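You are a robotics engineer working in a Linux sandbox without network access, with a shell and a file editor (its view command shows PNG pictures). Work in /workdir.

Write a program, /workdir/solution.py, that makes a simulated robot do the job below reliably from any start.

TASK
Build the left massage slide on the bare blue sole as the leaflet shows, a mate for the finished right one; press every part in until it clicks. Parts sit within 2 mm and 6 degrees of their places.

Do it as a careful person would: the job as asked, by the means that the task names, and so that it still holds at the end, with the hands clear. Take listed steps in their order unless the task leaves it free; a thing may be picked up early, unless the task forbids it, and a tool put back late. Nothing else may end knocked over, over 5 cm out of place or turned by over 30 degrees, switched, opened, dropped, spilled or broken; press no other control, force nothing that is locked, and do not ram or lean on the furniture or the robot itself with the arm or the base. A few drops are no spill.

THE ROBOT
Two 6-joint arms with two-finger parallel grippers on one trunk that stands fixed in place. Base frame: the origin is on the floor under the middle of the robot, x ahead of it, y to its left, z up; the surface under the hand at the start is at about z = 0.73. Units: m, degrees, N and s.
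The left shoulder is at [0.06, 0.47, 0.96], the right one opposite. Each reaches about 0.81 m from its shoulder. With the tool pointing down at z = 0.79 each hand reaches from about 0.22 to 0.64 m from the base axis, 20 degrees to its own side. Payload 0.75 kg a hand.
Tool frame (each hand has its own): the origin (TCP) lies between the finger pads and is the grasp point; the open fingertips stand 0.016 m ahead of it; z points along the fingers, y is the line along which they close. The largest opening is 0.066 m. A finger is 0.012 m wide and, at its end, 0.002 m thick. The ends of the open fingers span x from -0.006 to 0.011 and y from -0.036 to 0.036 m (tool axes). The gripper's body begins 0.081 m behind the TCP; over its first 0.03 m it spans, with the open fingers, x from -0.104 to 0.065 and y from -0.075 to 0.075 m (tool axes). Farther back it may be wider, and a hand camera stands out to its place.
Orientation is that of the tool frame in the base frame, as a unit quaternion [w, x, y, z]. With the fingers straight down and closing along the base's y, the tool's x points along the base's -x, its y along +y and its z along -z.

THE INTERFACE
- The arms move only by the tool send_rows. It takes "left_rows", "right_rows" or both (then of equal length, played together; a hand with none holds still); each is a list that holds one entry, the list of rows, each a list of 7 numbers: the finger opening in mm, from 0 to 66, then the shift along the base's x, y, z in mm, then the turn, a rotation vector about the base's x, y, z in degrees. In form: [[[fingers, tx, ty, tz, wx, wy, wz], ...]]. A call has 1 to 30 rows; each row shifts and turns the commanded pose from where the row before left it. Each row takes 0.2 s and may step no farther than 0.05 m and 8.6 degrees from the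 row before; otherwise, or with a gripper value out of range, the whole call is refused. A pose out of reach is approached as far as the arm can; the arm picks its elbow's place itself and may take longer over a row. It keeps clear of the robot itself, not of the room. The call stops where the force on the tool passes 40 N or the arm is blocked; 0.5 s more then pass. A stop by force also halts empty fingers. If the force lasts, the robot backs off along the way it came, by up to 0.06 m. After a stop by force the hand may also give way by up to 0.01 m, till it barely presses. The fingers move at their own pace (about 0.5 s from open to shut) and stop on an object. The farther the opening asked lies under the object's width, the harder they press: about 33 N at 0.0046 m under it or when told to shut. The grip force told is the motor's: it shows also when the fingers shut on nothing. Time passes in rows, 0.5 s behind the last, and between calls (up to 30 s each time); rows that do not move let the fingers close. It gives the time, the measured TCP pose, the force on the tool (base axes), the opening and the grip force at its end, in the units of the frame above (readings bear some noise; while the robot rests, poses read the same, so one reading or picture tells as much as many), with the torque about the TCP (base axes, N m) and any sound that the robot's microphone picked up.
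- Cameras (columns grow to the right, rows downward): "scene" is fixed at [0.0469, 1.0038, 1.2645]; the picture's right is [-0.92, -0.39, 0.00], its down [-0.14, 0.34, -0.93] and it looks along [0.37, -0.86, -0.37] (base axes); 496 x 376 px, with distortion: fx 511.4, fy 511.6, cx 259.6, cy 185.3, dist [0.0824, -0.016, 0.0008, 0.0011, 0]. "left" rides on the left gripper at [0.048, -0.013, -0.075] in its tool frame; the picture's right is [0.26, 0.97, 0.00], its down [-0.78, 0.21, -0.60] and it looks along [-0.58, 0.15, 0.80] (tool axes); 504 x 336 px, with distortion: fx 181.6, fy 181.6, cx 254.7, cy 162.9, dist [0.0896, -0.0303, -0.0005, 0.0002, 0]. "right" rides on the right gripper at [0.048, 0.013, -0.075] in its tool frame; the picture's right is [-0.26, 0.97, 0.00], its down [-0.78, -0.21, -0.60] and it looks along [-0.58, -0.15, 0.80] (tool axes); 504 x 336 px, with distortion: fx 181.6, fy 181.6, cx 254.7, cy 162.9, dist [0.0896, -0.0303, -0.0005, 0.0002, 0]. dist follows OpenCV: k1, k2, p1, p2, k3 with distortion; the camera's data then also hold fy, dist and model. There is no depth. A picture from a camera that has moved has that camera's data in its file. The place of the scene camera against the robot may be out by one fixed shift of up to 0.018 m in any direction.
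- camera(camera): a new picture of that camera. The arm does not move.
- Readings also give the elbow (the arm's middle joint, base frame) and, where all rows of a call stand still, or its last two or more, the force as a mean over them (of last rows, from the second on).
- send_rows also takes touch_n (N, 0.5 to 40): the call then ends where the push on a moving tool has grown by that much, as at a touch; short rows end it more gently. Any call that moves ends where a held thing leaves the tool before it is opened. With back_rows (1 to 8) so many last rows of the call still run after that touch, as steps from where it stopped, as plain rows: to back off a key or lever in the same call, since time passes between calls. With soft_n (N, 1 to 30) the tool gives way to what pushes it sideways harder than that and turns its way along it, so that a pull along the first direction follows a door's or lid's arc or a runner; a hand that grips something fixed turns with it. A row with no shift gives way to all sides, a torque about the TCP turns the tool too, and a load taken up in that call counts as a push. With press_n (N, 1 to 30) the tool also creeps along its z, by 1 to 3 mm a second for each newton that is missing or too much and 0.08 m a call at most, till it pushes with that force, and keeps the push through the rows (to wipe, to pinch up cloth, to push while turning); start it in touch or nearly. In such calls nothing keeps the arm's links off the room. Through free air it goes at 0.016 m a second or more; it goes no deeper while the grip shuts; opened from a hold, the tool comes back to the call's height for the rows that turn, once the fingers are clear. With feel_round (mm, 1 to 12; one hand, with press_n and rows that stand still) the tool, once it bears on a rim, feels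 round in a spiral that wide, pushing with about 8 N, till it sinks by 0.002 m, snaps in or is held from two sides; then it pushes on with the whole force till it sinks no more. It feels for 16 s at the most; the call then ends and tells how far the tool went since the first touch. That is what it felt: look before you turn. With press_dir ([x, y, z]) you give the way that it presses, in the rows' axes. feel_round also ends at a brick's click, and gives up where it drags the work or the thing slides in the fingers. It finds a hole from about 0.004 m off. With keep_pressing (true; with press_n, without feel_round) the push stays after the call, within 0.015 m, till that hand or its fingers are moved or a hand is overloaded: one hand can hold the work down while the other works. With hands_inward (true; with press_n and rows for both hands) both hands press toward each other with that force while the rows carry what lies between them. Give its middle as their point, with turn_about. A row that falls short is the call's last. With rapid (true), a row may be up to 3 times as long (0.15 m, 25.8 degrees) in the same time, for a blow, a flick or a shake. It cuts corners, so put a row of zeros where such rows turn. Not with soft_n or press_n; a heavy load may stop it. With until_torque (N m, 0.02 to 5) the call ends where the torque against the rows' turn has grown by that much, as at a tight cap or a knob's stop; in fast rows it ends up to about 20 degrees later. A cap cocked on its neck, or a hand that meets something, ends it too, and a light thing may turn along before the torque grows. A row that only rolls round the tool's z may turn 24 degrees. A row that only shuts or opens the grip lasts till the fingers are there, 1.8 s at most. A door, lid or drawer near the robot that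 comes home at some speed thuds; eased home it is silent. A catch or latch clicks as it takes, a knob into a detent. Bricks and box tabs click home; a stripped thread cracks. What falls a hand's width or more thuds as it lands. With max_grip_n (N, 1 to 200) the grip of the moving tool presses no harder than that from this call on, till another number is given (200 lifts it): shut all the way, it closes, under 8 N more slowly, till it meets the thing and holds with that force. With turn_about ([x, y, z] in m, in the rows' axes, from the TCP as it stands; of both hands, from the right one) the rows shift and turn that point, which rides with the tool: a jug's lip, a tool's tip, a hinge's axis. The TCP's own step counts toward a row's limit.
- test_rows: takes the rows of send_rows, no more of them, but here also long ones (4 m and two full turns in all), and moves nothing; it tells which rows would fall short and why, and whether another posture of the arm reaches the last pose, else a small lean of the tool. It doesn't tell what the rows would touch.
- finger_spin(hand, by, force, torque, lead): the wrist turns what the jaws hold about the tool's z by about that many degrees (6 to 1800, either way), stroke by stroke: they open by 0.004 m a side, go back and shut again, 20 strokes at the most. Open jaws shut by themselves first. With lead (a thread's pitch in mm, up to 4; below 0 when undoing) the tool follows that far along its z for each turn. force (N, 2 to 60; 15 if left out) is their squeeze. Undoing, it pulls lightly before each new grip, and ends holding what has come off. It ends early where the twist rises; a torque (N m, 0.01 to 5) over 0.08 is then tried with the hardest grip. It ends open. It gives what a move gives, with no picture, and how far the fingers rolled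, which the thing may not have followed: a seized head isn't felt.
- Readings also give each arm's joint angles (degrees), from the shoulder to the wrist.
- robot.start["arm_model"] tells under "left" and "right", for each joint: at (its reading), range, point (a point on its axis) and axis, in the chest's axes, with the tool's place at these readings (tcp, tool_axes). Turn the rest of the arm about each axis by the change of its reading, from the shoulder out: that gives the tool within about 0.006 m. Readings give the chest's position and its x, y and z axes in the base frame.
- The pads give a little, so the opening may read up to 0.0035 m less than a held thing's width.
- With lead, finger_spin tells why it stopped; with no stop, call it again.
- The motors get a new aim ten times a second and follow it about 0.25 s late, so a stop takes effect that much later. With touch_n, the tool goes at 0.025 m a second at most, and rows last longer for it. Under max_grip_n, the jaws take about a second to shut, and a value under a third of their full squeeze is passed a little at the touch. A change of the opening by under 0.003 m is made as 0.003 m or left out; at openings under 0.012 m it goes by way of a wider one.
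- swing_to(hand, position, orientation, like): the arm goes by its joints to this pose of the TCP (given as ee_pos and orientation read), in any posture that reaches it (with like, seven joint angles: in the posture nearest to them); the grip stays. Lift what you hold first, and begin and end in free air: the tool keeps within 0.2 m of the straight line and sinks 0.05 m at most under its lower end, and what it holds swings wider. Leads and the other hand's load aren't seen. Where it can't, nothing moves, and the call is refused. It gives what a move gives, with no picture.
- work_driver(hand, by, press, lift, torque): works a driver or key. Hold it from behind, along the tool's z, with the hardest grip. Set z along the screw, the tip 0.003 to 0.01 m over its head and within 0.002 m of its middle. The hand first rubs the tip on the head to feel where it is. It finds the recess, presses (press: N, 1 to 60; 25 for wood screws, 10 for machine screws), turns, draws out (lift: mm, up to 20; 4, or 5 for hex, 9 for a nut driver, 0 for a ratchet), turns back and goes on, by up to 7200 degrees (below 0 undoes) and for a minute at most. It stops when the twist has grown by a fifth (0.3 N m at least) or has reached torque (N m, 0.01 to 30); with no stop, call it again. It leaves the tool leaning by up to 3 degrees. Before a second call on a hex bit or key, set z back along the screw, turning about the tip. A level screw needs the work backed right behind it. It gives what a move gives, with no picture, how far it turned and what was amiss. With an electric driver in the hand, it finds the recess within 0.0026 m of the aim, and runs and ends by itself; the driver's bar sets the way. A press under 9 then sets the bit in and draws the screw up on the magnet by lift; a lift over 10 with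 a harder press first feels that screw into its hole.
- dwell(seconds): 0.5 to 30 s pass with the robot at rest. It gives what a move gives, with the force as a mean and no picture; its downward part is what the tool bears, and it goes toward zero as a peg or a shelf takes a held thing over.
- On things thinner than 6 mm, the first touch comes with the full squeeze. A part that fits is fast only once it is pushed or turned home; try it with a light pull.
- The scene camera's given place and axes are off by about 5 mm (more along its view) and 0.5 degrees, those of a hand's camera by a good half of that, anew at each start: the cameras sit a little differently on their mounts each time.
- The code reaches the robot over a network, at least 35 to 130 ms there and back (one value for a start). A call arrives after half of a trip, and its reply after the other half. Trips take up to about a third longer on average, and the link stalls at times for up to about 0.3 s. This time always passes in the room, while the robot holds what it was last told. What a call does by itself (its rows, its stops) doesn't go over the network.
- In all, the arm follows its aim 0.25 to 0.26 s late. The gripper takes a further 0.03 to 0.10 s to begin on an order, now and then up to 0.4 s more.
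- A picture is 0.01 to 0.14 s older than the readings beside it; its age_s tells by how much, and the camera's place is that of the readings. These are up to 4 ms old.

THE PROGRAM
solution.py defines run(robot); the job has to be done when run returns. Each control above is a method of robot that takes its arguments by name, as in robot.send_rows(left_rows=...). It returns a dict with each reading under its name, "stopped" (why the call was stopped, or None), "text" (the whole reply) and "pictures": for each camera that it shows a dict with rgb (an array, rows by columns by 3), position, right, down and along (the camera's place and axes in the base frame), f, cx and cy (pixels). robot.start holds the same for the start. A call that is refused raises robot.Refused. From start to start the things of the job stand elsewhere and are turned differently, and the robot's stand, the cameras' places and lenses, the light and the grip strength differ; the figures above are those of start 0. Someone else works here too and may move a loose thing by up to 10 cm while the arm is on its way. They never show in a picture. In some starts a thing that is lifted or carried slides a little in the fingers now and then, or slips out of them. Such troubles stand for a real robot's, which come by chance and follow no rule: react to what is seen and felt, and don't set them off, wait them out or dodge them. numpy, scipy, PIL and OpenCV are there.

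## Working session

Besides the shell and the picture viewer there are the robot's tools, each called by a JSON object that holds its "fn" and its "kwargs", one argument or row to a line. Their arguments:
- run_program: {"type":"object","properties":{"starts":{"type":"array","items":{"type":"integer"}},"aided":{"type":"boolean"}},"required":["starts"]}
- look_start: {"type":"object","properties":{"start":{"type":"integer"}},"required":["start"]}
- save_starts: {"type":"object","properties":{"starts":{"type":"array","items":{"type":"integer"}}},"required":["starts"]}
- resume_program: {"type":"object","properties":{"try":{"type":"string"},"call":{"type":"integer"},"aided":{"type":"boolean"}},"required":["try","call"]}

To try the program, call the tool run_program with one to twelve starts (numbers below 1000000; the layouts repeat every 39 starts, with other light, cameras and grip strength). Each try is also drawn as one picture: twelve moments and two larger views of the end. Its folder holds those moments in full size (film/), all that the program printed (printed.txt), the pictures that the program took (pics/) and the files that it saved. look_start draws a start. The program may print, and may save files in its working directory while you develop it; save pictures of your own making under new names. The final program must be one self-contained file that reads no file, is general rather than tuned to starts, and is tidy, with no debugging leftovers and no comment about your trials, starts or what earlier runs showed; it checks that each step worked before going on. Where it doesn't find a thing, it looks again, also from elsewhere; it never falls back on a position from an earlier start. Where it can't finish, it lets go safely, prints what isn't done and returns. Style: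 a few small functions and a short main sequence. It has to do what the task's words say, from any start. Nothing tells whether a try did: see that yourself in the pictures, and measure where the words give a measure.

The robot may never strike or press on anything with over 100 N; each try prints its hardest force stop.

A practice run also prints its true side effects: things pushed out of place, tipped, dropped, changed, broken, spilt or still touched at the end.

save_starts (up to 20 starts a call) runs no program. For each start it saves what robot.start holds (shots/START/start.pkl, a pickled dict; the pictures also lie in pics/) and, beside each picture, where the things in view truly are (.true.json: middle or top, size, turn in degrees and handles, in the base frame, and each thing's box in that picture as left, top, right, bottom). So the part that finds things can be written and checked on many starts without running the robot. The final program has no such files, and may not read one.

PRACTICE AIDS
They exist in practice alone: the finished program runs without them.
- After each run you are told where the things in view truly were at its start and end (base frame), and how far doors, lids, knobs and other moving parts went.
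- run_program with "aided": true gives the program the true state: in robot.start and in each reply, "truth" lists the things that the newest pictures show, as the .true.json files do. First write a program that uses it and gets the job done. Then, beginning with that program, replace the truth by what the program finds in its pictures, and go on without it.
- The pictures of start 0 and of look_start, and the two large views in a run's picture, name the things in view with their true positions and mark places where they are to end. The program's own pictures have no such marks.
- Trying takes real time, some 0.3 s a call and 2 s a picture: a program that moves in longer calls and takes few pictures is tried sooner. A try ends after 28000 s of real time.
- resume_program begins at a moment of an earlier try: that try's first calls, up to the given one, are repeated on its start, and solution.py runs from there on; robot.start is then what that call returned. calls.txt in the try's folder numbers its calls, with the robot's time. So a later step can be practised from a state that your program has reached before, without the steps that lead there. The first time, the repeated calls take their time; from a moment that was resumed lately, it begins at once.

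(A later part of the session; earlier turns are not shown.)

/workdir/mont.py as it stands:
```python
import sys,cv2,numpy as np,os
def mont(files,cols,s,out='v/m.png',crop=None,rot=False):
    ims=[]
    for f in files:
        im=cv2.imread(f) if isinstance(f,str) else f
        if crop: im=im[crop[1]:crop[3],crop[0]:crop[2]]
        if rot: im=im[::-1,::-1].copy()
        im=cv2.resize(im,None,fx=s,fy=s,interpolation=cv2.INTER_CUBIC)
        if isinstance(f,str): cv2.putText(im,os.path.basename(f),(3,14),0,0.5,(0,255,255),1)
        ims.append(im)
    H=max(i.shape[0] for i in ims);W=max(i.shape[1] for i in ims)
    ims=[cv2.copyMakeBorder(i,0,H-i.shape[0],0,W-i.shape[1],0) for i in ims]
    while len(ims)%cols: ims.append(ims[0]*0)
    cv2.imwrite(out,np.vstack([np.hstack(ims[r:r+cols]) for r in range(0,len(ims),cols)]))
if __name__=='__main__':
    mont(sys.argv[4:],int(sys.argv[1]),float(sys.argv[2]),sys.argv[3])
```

View /workdir/v/low.png

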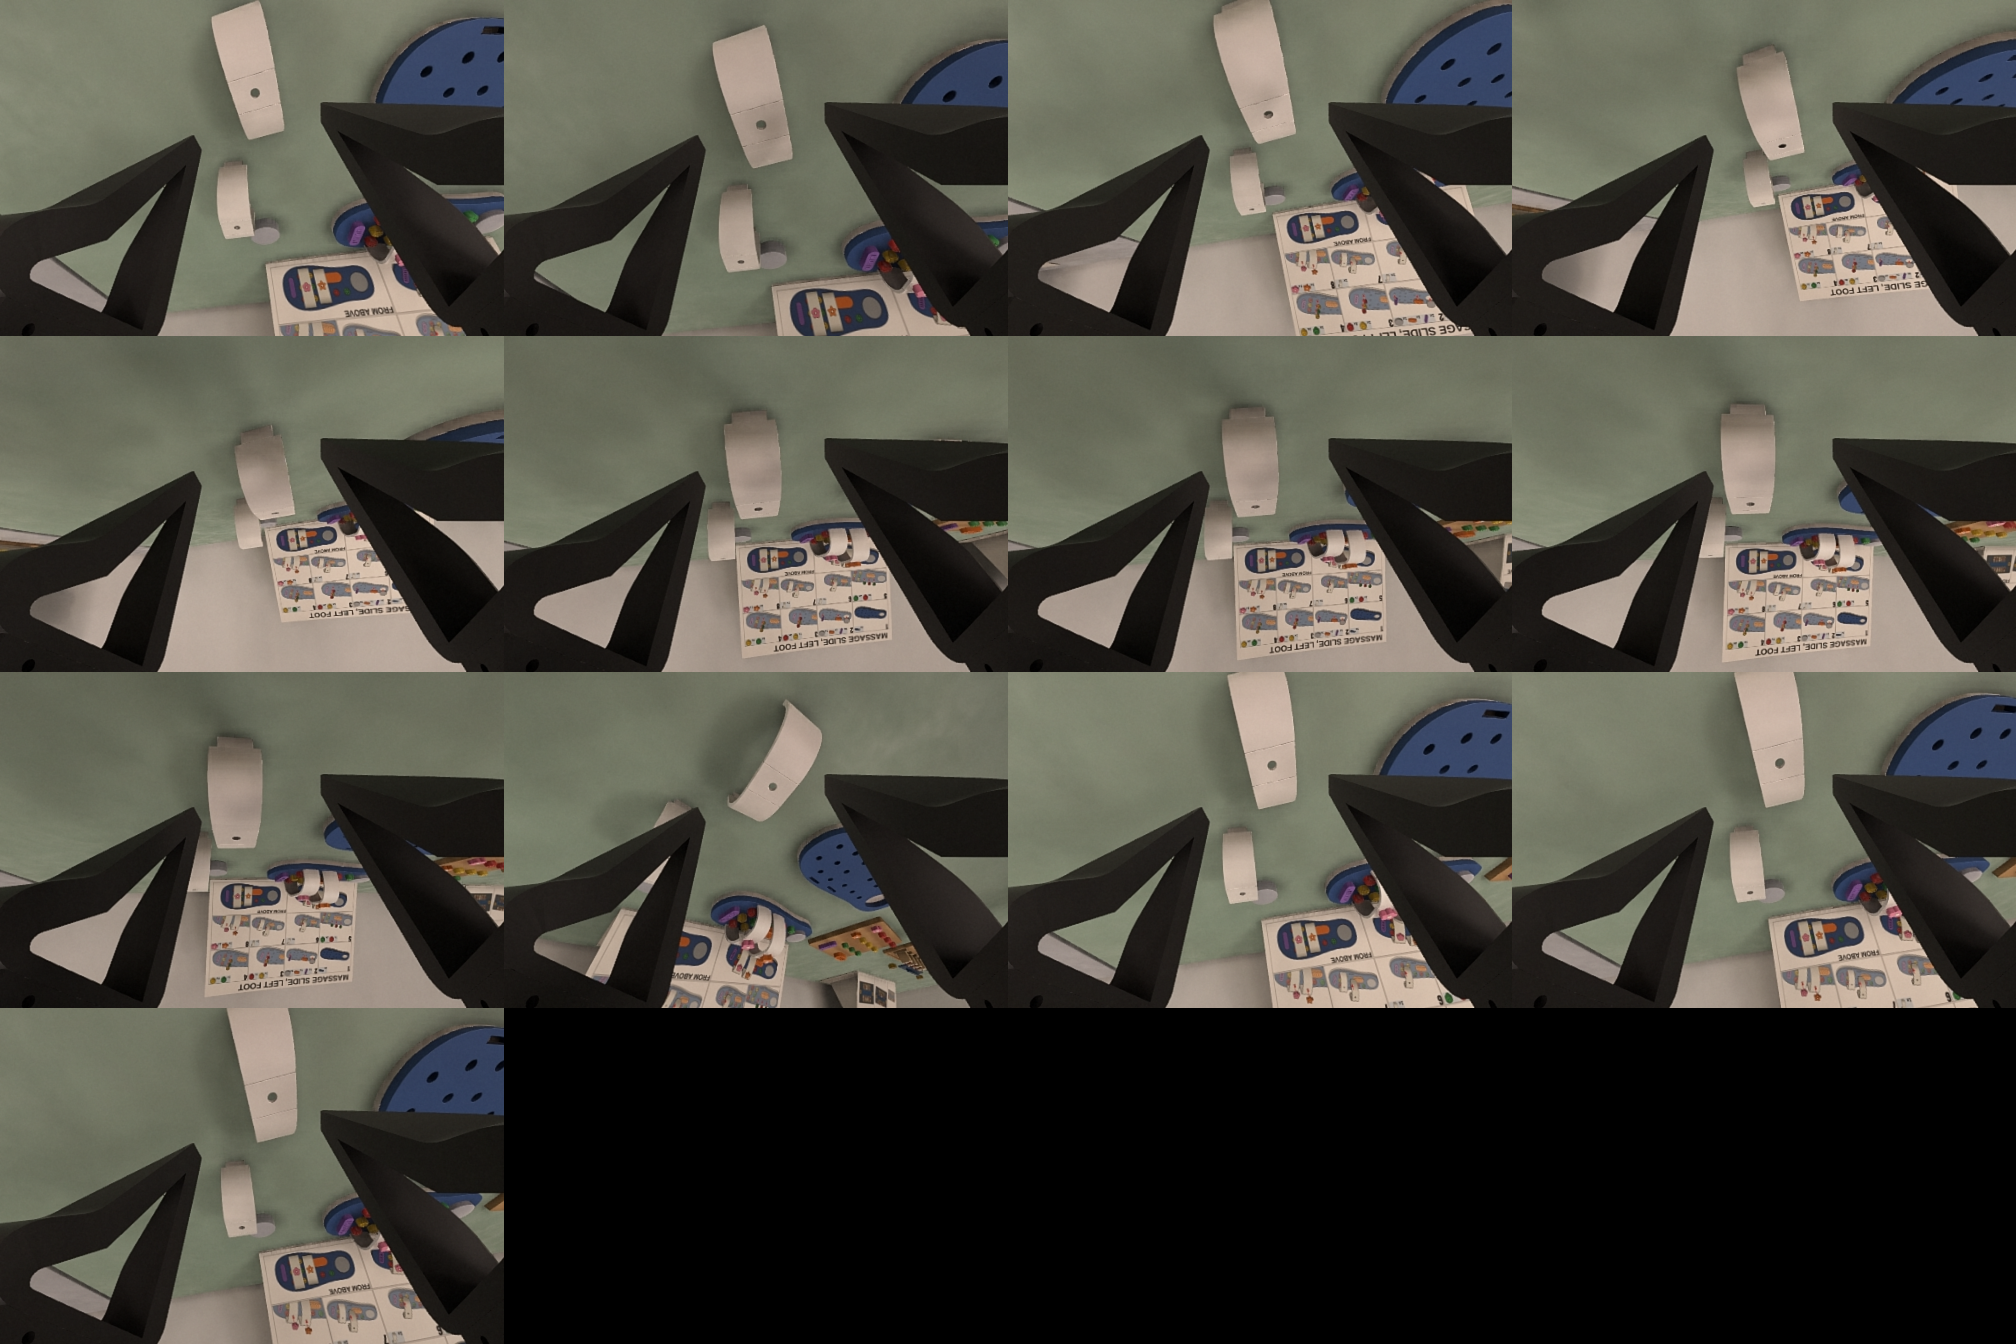

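View /workdir/v/cushion.png

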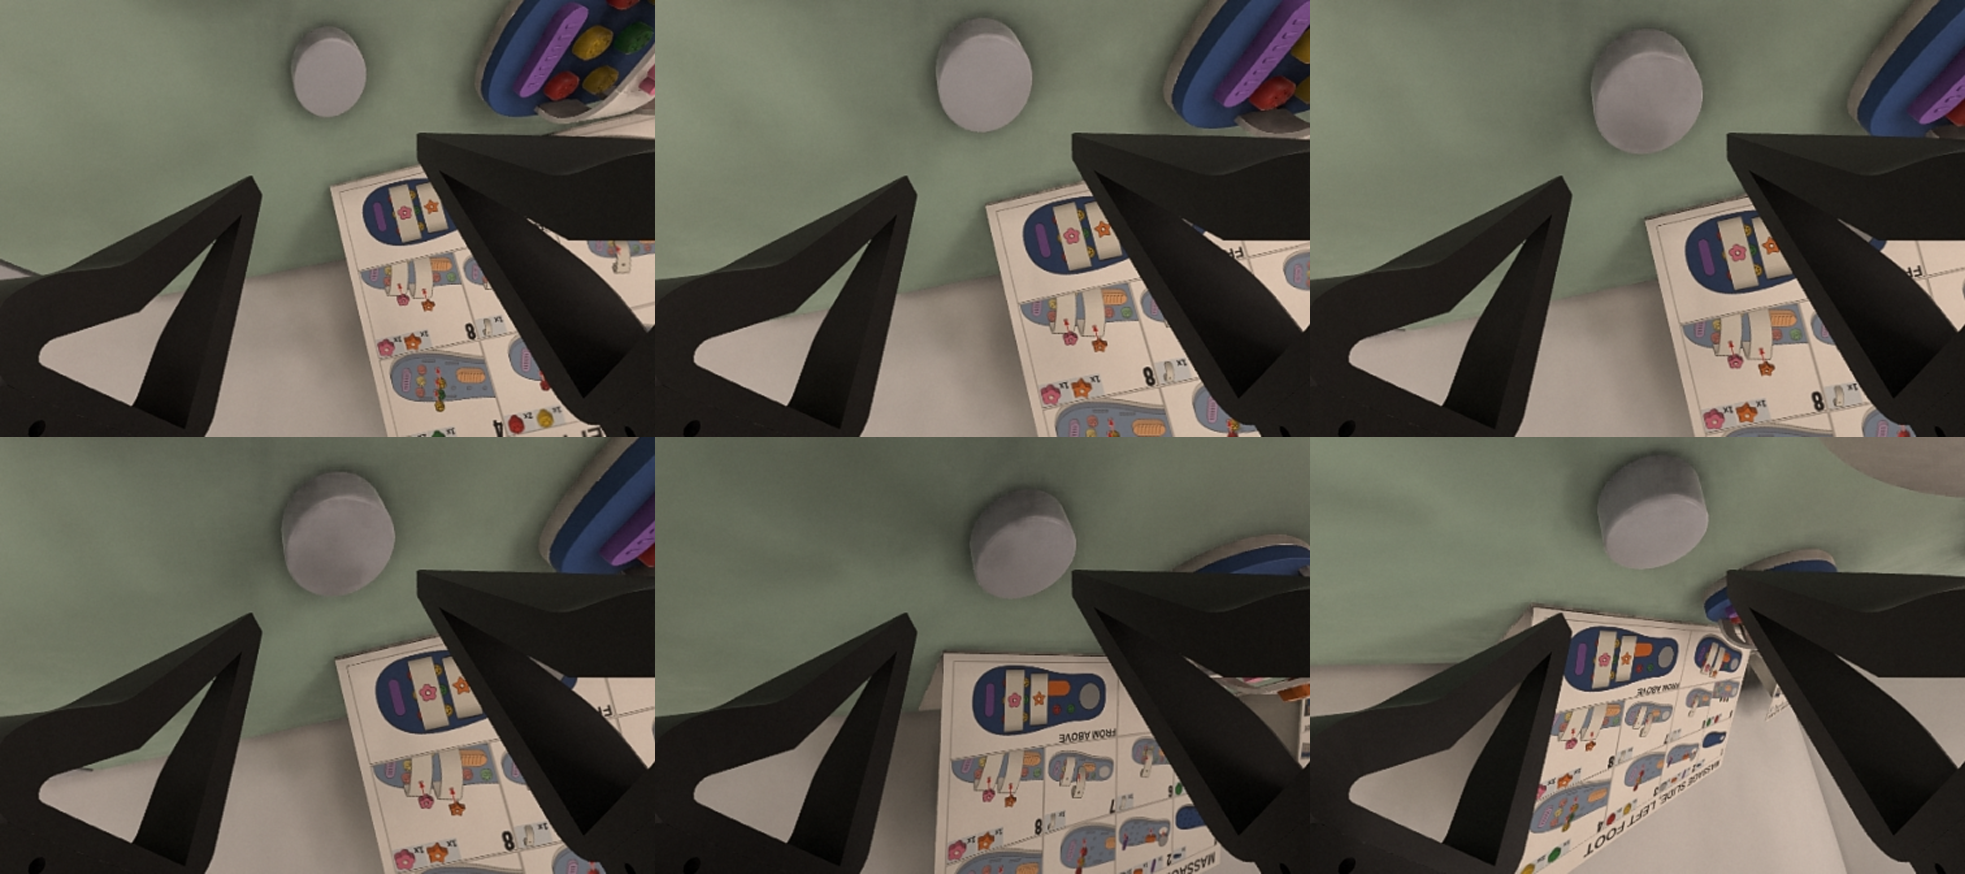

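```bash
cd /workdir && python - <<'EOF'
from dev import *
import re,collections
np.set_printoptions(precision=1,suppress=True,linewidth=190)
log=pickle.load(open('runs/008_start0/log.pkl','rb'))
keys=set(log[0][2])
for i,(name,kw,r) in enumerate(log):
    if name=='send_rows':
        x=[l for l in r['text'].split('\n') if l.split(':')[0] not in keys and 'joints allow' not in l]
        if x and i<90: print(i,len(kw['right_rows'][0]),r['right_joint angles'],r['right_ee_pos'],x,r['stopped'])
EOF
```

```text
13 2 [24.0, 3.3, 0.0, 145.4, -61.9, 6.9, 73.7] [0.3661, -0.3566, 0.8243] ["right hand out of reach, approached as far as the arm can: row 2 (row 2: the arm can't take that pose from this posture; short by 0.007 m and 2.0 degrees)"] None
20 8 [21.7, 8.8, 0.0, 149.2, -173.6, 6.6, 170.1] [0.3511, -0.3568, 0.7938] ['right hand out of reach, approached as far as the arm can: row 3 (row 3: joint 4 at its end (1 is at the shoulder); short by 0.013 m and 7.0 degrees)'] None
21 6 [21.5, 8.7, 0.0, 148.9, -174.5, 6.1, 172.0] [0.3524, -0.3566, 0.7944] ['right hand out of reach, approached as far as the arm can: row 1 (row 1: joint 4 at its end (1 is at the shoulder); short by 0.012 m and 6.0 degrees)'] None
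22 6 [21.5, 8.6, 0.0, 148.3, -172.6, 4.8, 168.4] [0.3538, -0.3567, 0.7952] ['right hand out of reach, approached as far as the arm can: row 1 (row 1: joint 4 at its end (1 is at the shoulder); short by 0.012 m and 6.0 degrees)'] None
23 6 [21.5, 8.4, 0.0, 148.2, -173.1, 4.5, 170.0] [0.3537, -0.3564, 0.796] ['right hand out of reach, approached as far as the arm can: row 1 (row 1: joint 4 at its end (1 is at the shoulder); short by 0.012 m and 6.0 degrees)'] None
24 6 [21.4, 8.4, 0.0, 147.9, -172.7, 4.1, 169.6] [0.355, -0.3563, 0.7966] ['right hand out of reach, approached as far as the arm can: row 1 (row 1: joint 4 at its end (1 is at the shoulder); short by 0.012 m and 6.0 degrees)'] None
27 11 [21.4, 8.4, 0.0, 147.8, -172.5, 4.0, 170.6] [0.3557, -0.356, 0.7971] ['right hand out of reach, approached as far as the arm can: row 1 (row 1: joint 4 at its end (1 is at the shoulder); short by 0.007 m and 6.0 degrees)'] None
28 12 [21.4, 8.4, 0.0, 147.5, -171.7, 3.2, 168.6] [0.3558, -0.3555, 0.7971] ['right hand out of reach, approached as far as the arm can: row 1 (row 1: joint 4 at its end (1 is at the shoulder); short by 0.006 m and 6.0 degrees)'] None
29 11 [21.5, 8.2, 0.0, 147.4, -171.3, 3.0, 168.2] [0.3558, -0.3551, 0.7975] ['right hand out of reach, approached as far as the arm can: row 1 (row 1: joint 4 at its end (1 is at the shoulder); short by 0.006 m and 6.0 degrees)'] None
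30 11 [21.7, 8.1, 0.0, 147.3, -171.1, 2.7, 166.1] [0.3559, -0.3538, 0.7985] ['right hand out of reach, approached as far as the arm can: row 1 (row 1: joint 4 at its end (1 is at the shoulder); short by 0.007 m and 6.0 degrees)'] None
31 11 [21.8, 8.1, 0.0, 147.2, -171.1, 2.7, 166.6] [0.3561, -0.3531, 0.7986] ['right hand out of reach, approached as far as the arm can: row 1 (row 1: joint 4 at its end (1 is at the shoulder); short by 0.007 m and 6.0 degrees)'] None
34 11 [21.8, 8.1, 0.0, 146.8, -170.9, 1.8, 166.4] [0.356, -0.3522, 0.7987] ['right hand out of reach, approached as far as the arm can: row 1 (row 1: joint 4 at its end (1 is at the shoulder); short by 0.008 m and 6.0 degrees)'] None
35 11 [21.8, 8.0, 0.0, 146.8, -171.3, 1.6, 165.9] [0.3559, -0.3525, 0.799] ['right hand out of reach, approached as far as the arm can: row 1 (row 1: joint 4 at its end (1 is at the shoulder); short by 0.008 m and 6.0 degrees)'] None
36 11 [21.8, 8.0, 0.0, 146.8, -171.3, 1.6, 165.9] [0.3561, -0.3524, 0.7991] ['right hand out of reach, approached as far as the arm can: row 1 (row 1: joint 4 at its end (1 is at the shoulder); short by 0.008 m and 6.0 degrees)'] None
37 11 [21.8, 8.0, 0.0, 146.6, -172.1, 1.3, 164.8] [0.3564, -0.3521, 0.7997] ['right hand out of reach, approached as far as the arm can: row 1 (row 1: joint 4 at its end (1 is at the shoulder); short by 0.008 m and 6.0 degrees)'] None
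38 11 [21.8, 7.7, 0.0, 146.6, -173.8, 1.0, 165.2] [0.3566, -0.3516, 0.8008] ['right hand out of reach, approached as far as the arm can: row 1 (row 1: joint 4 at its end (1 is at the shoulder); short by 0.008 m and 6.0 degrees)'] None
41 11 [21.9, 7.6, 0.0, 146.5, -173.4, 0.9, 164.8] [0.3568, -0.3511, 0.8011] ['right hand out of reach, approached as far as the arm can: row 1 (row 1: joint 4 at its end (1 is at the shoulder); short by 0.009 m and 6.0 degrees)'] None
42 11 [21.9, 7.6, 0.0, 146.5, -173.8, 0.9, 164.7] [0.3569, -0.3511, 0.8012] ['right hand out of reach, approached as far as the arm can: row 1 (row 1: joint 4 at its end (1 is at the shoulder); short by 0.009 m and 6.0 degrees)'] None
43 11 [21.9, 7.6, 0.0, 146.5, -173.4, 0.9, 164.2] [0.3571, -0.3509, 0.8014] ['right hand out of reach, approached as far as the arm can: row 1 (row 1: joint 4 at its end (1 is at the shoulder); short by 0.008 m and 6.0 degrees)'] None
44 11 [21.9, 7.6, 0.0, 146.5, -173.5, 0.9, 163.8] [0.3572, -0.3508, 0.8015] ['right hand out of reach, approached as far as the arm can: row 1 (row 1: joint 4 at its end (1 is at the shoulder); short by 0.008 m and 6.0 degrees)'] None
45 11 [21.9, 7.6, 0.0, 146.5, -173.5, 0.9, 163.5] [0.3573, -0.3508, 0.8017] ['right hand out of reach, approached as far as the arm can: row 1 (row 1: joint 4 at its end (1 is at the shoulder); short by 0.009 m and 6.0 degrees)'] None
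48 6 [12.9, 13.3, 0.0, 116.3, -175.5, -48.2, 130.1] [0.4142, -0.3765, 0.8481] ['right hand out of reach, approached as far as the arm can: row 6 (row 6: joint 4 at its end (1 is at the shoulder); short by 0.007 m and 4.0 degrees)'] None
49 1 [12.7, 14.1, 0.0, 114.9, -175.5, -49.9, 130.0] [0.4167, -0.3774, 0.8486] ['right hand out of reach, approached as far as the arm can: row 1 (row 1: joint 4 at its end (1 is at the shoulder); short by 0.004 m and 4.0 degrees)'] None
52 16 [13.5, 14.1, 0.0, 115.8, -175.3, -46.3, 157.5] [0.4213, -0.3712, 0.8453] ['right hand out of reach, approached as far as the arm can: row 5 (row 5: joint 4 at its end (1 is at the shoulder); short by 0.003 m and 8.0 degrees)'] None
53 12 [14.2, 13.7, 0.0, 116.9, -175.4, -44.4, 168.8] [0.4201, -0.3676, 0.8434] ['right hand out of reach, approached as far as the arm can: row 2 (row 2: joint 4 at its end (1 is at the shoulder); short by 0.002 m and 4.0 degrees)'] None
54 11 [14.3, 13.5, 0.0, 117.3, -175.2, -43.6, 174.7] [0.4206, -0.3661, 0.8435] ['right hand out of reach, approached as far as the arm can: row 2 (row 2: joint 4, 6 at its end (1 is at the shoulder); short by 0.003 m and 7.0 degrees)'] None
55 10 [14.3, 13.5, 0.0, 117.3, -175.2, -43.6, 174.7] [0.4205, -0.3661, 0.8436] ['right hand out of reach, approached as far as the arm can: row 1 (row 1: joint 4, 6 at its end (1 is at the shoulder); short by 0.004 m and 7.0 degrees)'] None
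56 10 [14.3, 13.5, 0.0, 117.3, -175.5, -43.6, 175.5] [0.4206, -0.3672, 0.8433] ['right hand out of reach, approached as far as the arm can: row 1 (row 1: joint 4, 6 at its end (1 is at the shoulder); short by 0.004 m and 7.0 degrees)'] None
59 15 [14.3, 13.5, 0.0, 117.3, -175.3, -43.6, 175.3] [0.4204, -0.3667, 0.8434] ['right hand out of reach, approached as far as the arm can: row 1 (row 1: joint 4, 6 at its end (1 is at the shoulder); short by 0.006 m and 6.0 degrees)'] None
60 15 [14.2, 13.4, 0.0, 117.3, -175.3, -43.6, 175.1] [0.4205, -0.3672, 0.8435] ['right hand out of reach, approached as far as the arm can: row 1 (row 1: joint 4, 6 at its end (1 is at the shoulder); short by 0.006 m and 6.0 degrees)'] None
61 15 [14.2, 13.4, 0.0, 117.4, -175.6, -43.6, 175.7] [0.4208, -0.3679, 0.8435] ['right hand out of reach, approached as far as the arm can: row 1 (row 1: joint 4, 6 at its end (1 is at the shoulder); short by 0.006 m and 6.0 degrees)'] None
62 15 [14.2, 13.4, 0.0, 117.4, -175.6, -43.6, 175.7] [0.4207, -0.368, 0.8435] ['right hand out of reach, approached as far as the arm can: row 1 (row 1: joint 4, 6 at its end (1 is at the shoulder); short by 0.006 m and 6.0 degrees)'] None
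63 15 [13.8, 13.4, 0.0, 117.6, -175.3, -43.1, 175.4] [0.4216, -0.3696, 0.843] ['right hand out of reach, approached as far as the arm can: row 1 (row 1: joint 4, 6 at its end (1 is at the shoulder); short by 0.006 m and 6.0 degrees)'] None
66 15 [13.7, 13.4, 0.0, 117.6, -175.2, -43.0, 175.3] [0.4218, -0.3701, 0.8431] ['right hand out of reach, approached as far as the arm can: row 1 (row 1: joint 4, 6 at its end (1 is at the shoulder); short by 0.008 m and 7.0 degrees)'] None
67 15 [13.6, 13.3, 0.0, 117.6, -175.2, -43.0, 175.2] [0.4217, -0.3707, 0.843] ['right hand out of reach, approached as far as the arm can: row 1 (row 1: joint 4, 6 at its end (1 is at the shoulder); short by 0.008 m and 7.0 degrees)'] None
68 15 [13.6, 13.3, 0.0, 118.0, -175.4, -42.1, 175.5] [0.4221, -0.3712, 0.8418] ['right hand out of reach, approached as far as the arm can: row 1 (row 1: joint 4, 6 at its end (1 is at the shoulder); short by 0.008 m and 7.0 degrees)'] None
69 15 [13.6, 13.3, 0.0, 118.1, -175.4, -42.1, 175.5] [0.422, -0.3713, 0.8418] ['right hand out of reach, approached as far as the arm can: row 1 (row 1: joint 4, 6 at its end (1 is at the shoulder); short by 0.008 m and 7.0 degrees)'] None
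70 15 [13.4, 13.3, 0.0, 118.1, -175.4, -42.1, 175.5] [0.4221, -0.3725, 0.8418] ['right hand out of reach, approached as far as the arm can: row 1 (row 1: joint 4, 6 at its end (1 is at the shoulder); short by 0.008 m and 7.0 degrees)'] None
73 3 [13.3, 13.3, 0.0, 118.1, -175.4, -42.2, 175.4] [0.4222, -0.373, 0.8418] ['right hand out of reach, approached as far as the arm can: row 1 (row 1: joint 4, 6 at its end (1 is at the shoulder); short by 0.025 m and 5.0 degrees)'] None
74 3 [13.3, 13.2, 0.0, 118.1, -175.4, -42.4, 175.4] [0.4215, -0.3734, 0.8421] ['right hand out of reach, approached as far as the arm can: row 1 (row 1: joint 4, 6 at its end (1 is at the shoulder); short by 0.025 m and 5.0 degrees)'] None
75 3 [13.1, 13.2, 0.0, 117.4, -175.2, -43.5, 175.0] [0.4227, -0.3743, 0.8447] ['right hand out of reach, approached as far as the arm can: row 1 (row 1: joint 4, 6 at its end (1 is at the shoulder); short by 0.025 m and 5.0 degrees)'] None
76 3 [12.9, 13.2, 0.0, 117.2, -175.2, -43.7, 174.9] [0.424, -0.3745, 0.846] ['right hand out of reach, approached as far as the arm can: row 1 (row 1: joint 4, 6 at its end (1 is at the shoulder); short by 0.024 m and 5.0 degrees)'] None
77 3 [12.9, 13.2, 0.0, 116.9, -175.5, -44.2, 175.6] [0.4244, -0.3752, 0.847] ['right hand out of reach, approached as far as the arm can: row 1 (row 1: joint 4, 6 at its end (1 is at the shoulder); short by 0.024 m and 5.0 degrees)'] None
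78 4 [12.1, 13.9, 0.0, 113.9, -175.4, -46.0, 175.3] [0.4378, -0.3772, 0.8551] ['right hand out of reach, approached as far as the arm can: row 1 (row 1: joint 4, 6 at its end (1 is at the shoulder); short by 0.023 m and 3.0 degrees)'] None
79 4 [11.4, 15.5, 0.0, 111.0, -175.4, -47.9, 175.2] [0.4486, -0.3792, 0.8561] ['right hand out of reach, approached as far as the arm can: row 1 (row 1: joint 4, 6 at its end (1 is at the shoulder); short by 0.02 m and 3.0 degrees)'] None
80 4 [10.9, 17.0, 0.0, 108.6, -175.3, -49.3, 175.1] [0.4576, -0.381, 0.8568] ['right hand out of reach, approached as far as the arm can: row 1 (row 1: joint 4, 6 at its end (1 is at the shoulder); short by 0.018 m and 3.0 degrees)'] None
81 3 [10.0, 18.9, 0.0, 105.3, -175.3, -51.2, 175.3] [0.4692, -0.3846, 0.8576] ['right hand out of reach, approached as far as the arm can: row 1 (row 1: joint 4, 6 at its end (1 is at the shoulder); short by 0.022 m and 4.0 degrees)'] None
82 3 [9.4, 20.5, 0.0, 102.5, -175.3, -52.9, 175.2] [0.4793, -0.3872, 0.8581] ['right hand out of reach, approached as far as the arm can: row 1 (row 1: joint 4, 6 at its end (1 is at the shoulder); short by 0.02 m and 3.0 degrees)'] None
85 3 [9.0, 22.2, 0.0, 100.1, -175.3, -54.1, 175.2] [0.4877, -0.3888, 0.8564] ['right hand out of reach, approached as far as the arm can: row 1 (row 1: joint 4, 6 at its end (1 is at the shoulder); short by 0.018 m and 3.0 degrees)'] None
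86 3 [8.7, 23.2, 0.0, 98.7, -175.3, -54.8, 175.2] [0.4921, -0.3898, 0.8543] ['right hand out of reach, approached as far as the arm can: row 1 (row 1: joint 4, 6 at its end (1 is at the shoulder); short by 0.019 m and 3.0 degrees)'] None
87 2 [8.5, 24.1, 0.0, 97.5, -175.3, -55.1, 175.1] [0.4971, -0.3908, 0.8534] ['right hand out of reach, approached as far as the arm can: row 1 (row 1: joint 4, 6 at its end (1 is at the shoulder); short by 0.03 m and 5.0 degrees)'] None
88 2 [8.2, 24.9, 0.0, 96.3, -175.3, -55.9, 175.1] [0.5006, -0.3924, 0.8521] ['right hand out of reach, approached as far as the arm can: row 1 (row 1: joint 4, 6 at its end (1 is at the shoulder); short by 0.028 m and 5.0 degrees)'] None
89 2 [8.1, 25.6, 0.0, 95.4, -175.3, -56.1, 175.1] [0.5038, -0.3928, 0.8508] ['right hand out of reach, approached as far as the arm can: row 1 (row 1: joint 4, 6 at its end (1 is at the shoulder); short by 0.025 m and 5.0 degrees)'] None
```

View /workdir/v/tall.png

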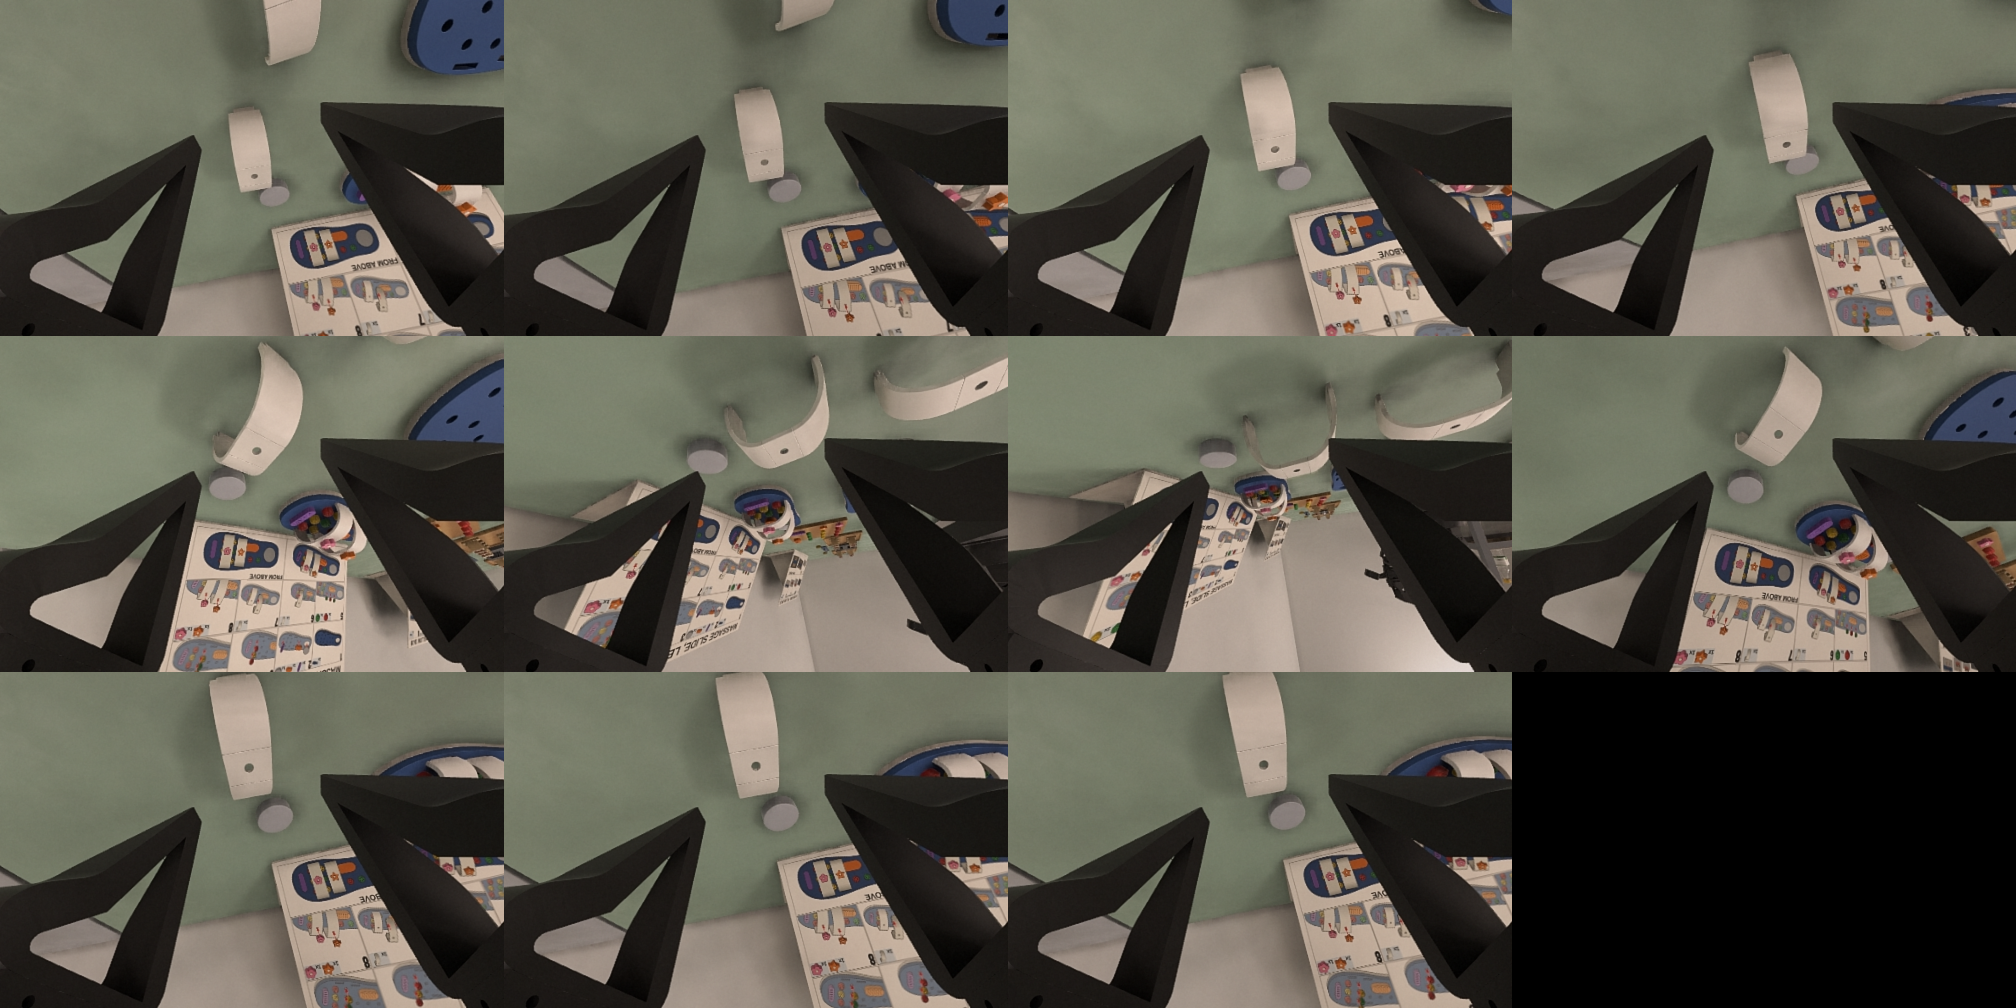

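```bash
cd /workdir && python - <<'EOF'
import pickle,cv2,numpy as np
from mont import mont
P=pickle.load(open('views8.pkl','rb'))
g=lambda p:np.ascontiguousarray(p['rgb'][...,::-1])
mont([g(P['tall'][6])[20:160,210:504],g(P['tall'][5])[0:140,210:504],g(P['tall'][4])[0:140,130:424]],1,5,'v/a.png')
EOF
```

```text
(no output)
```

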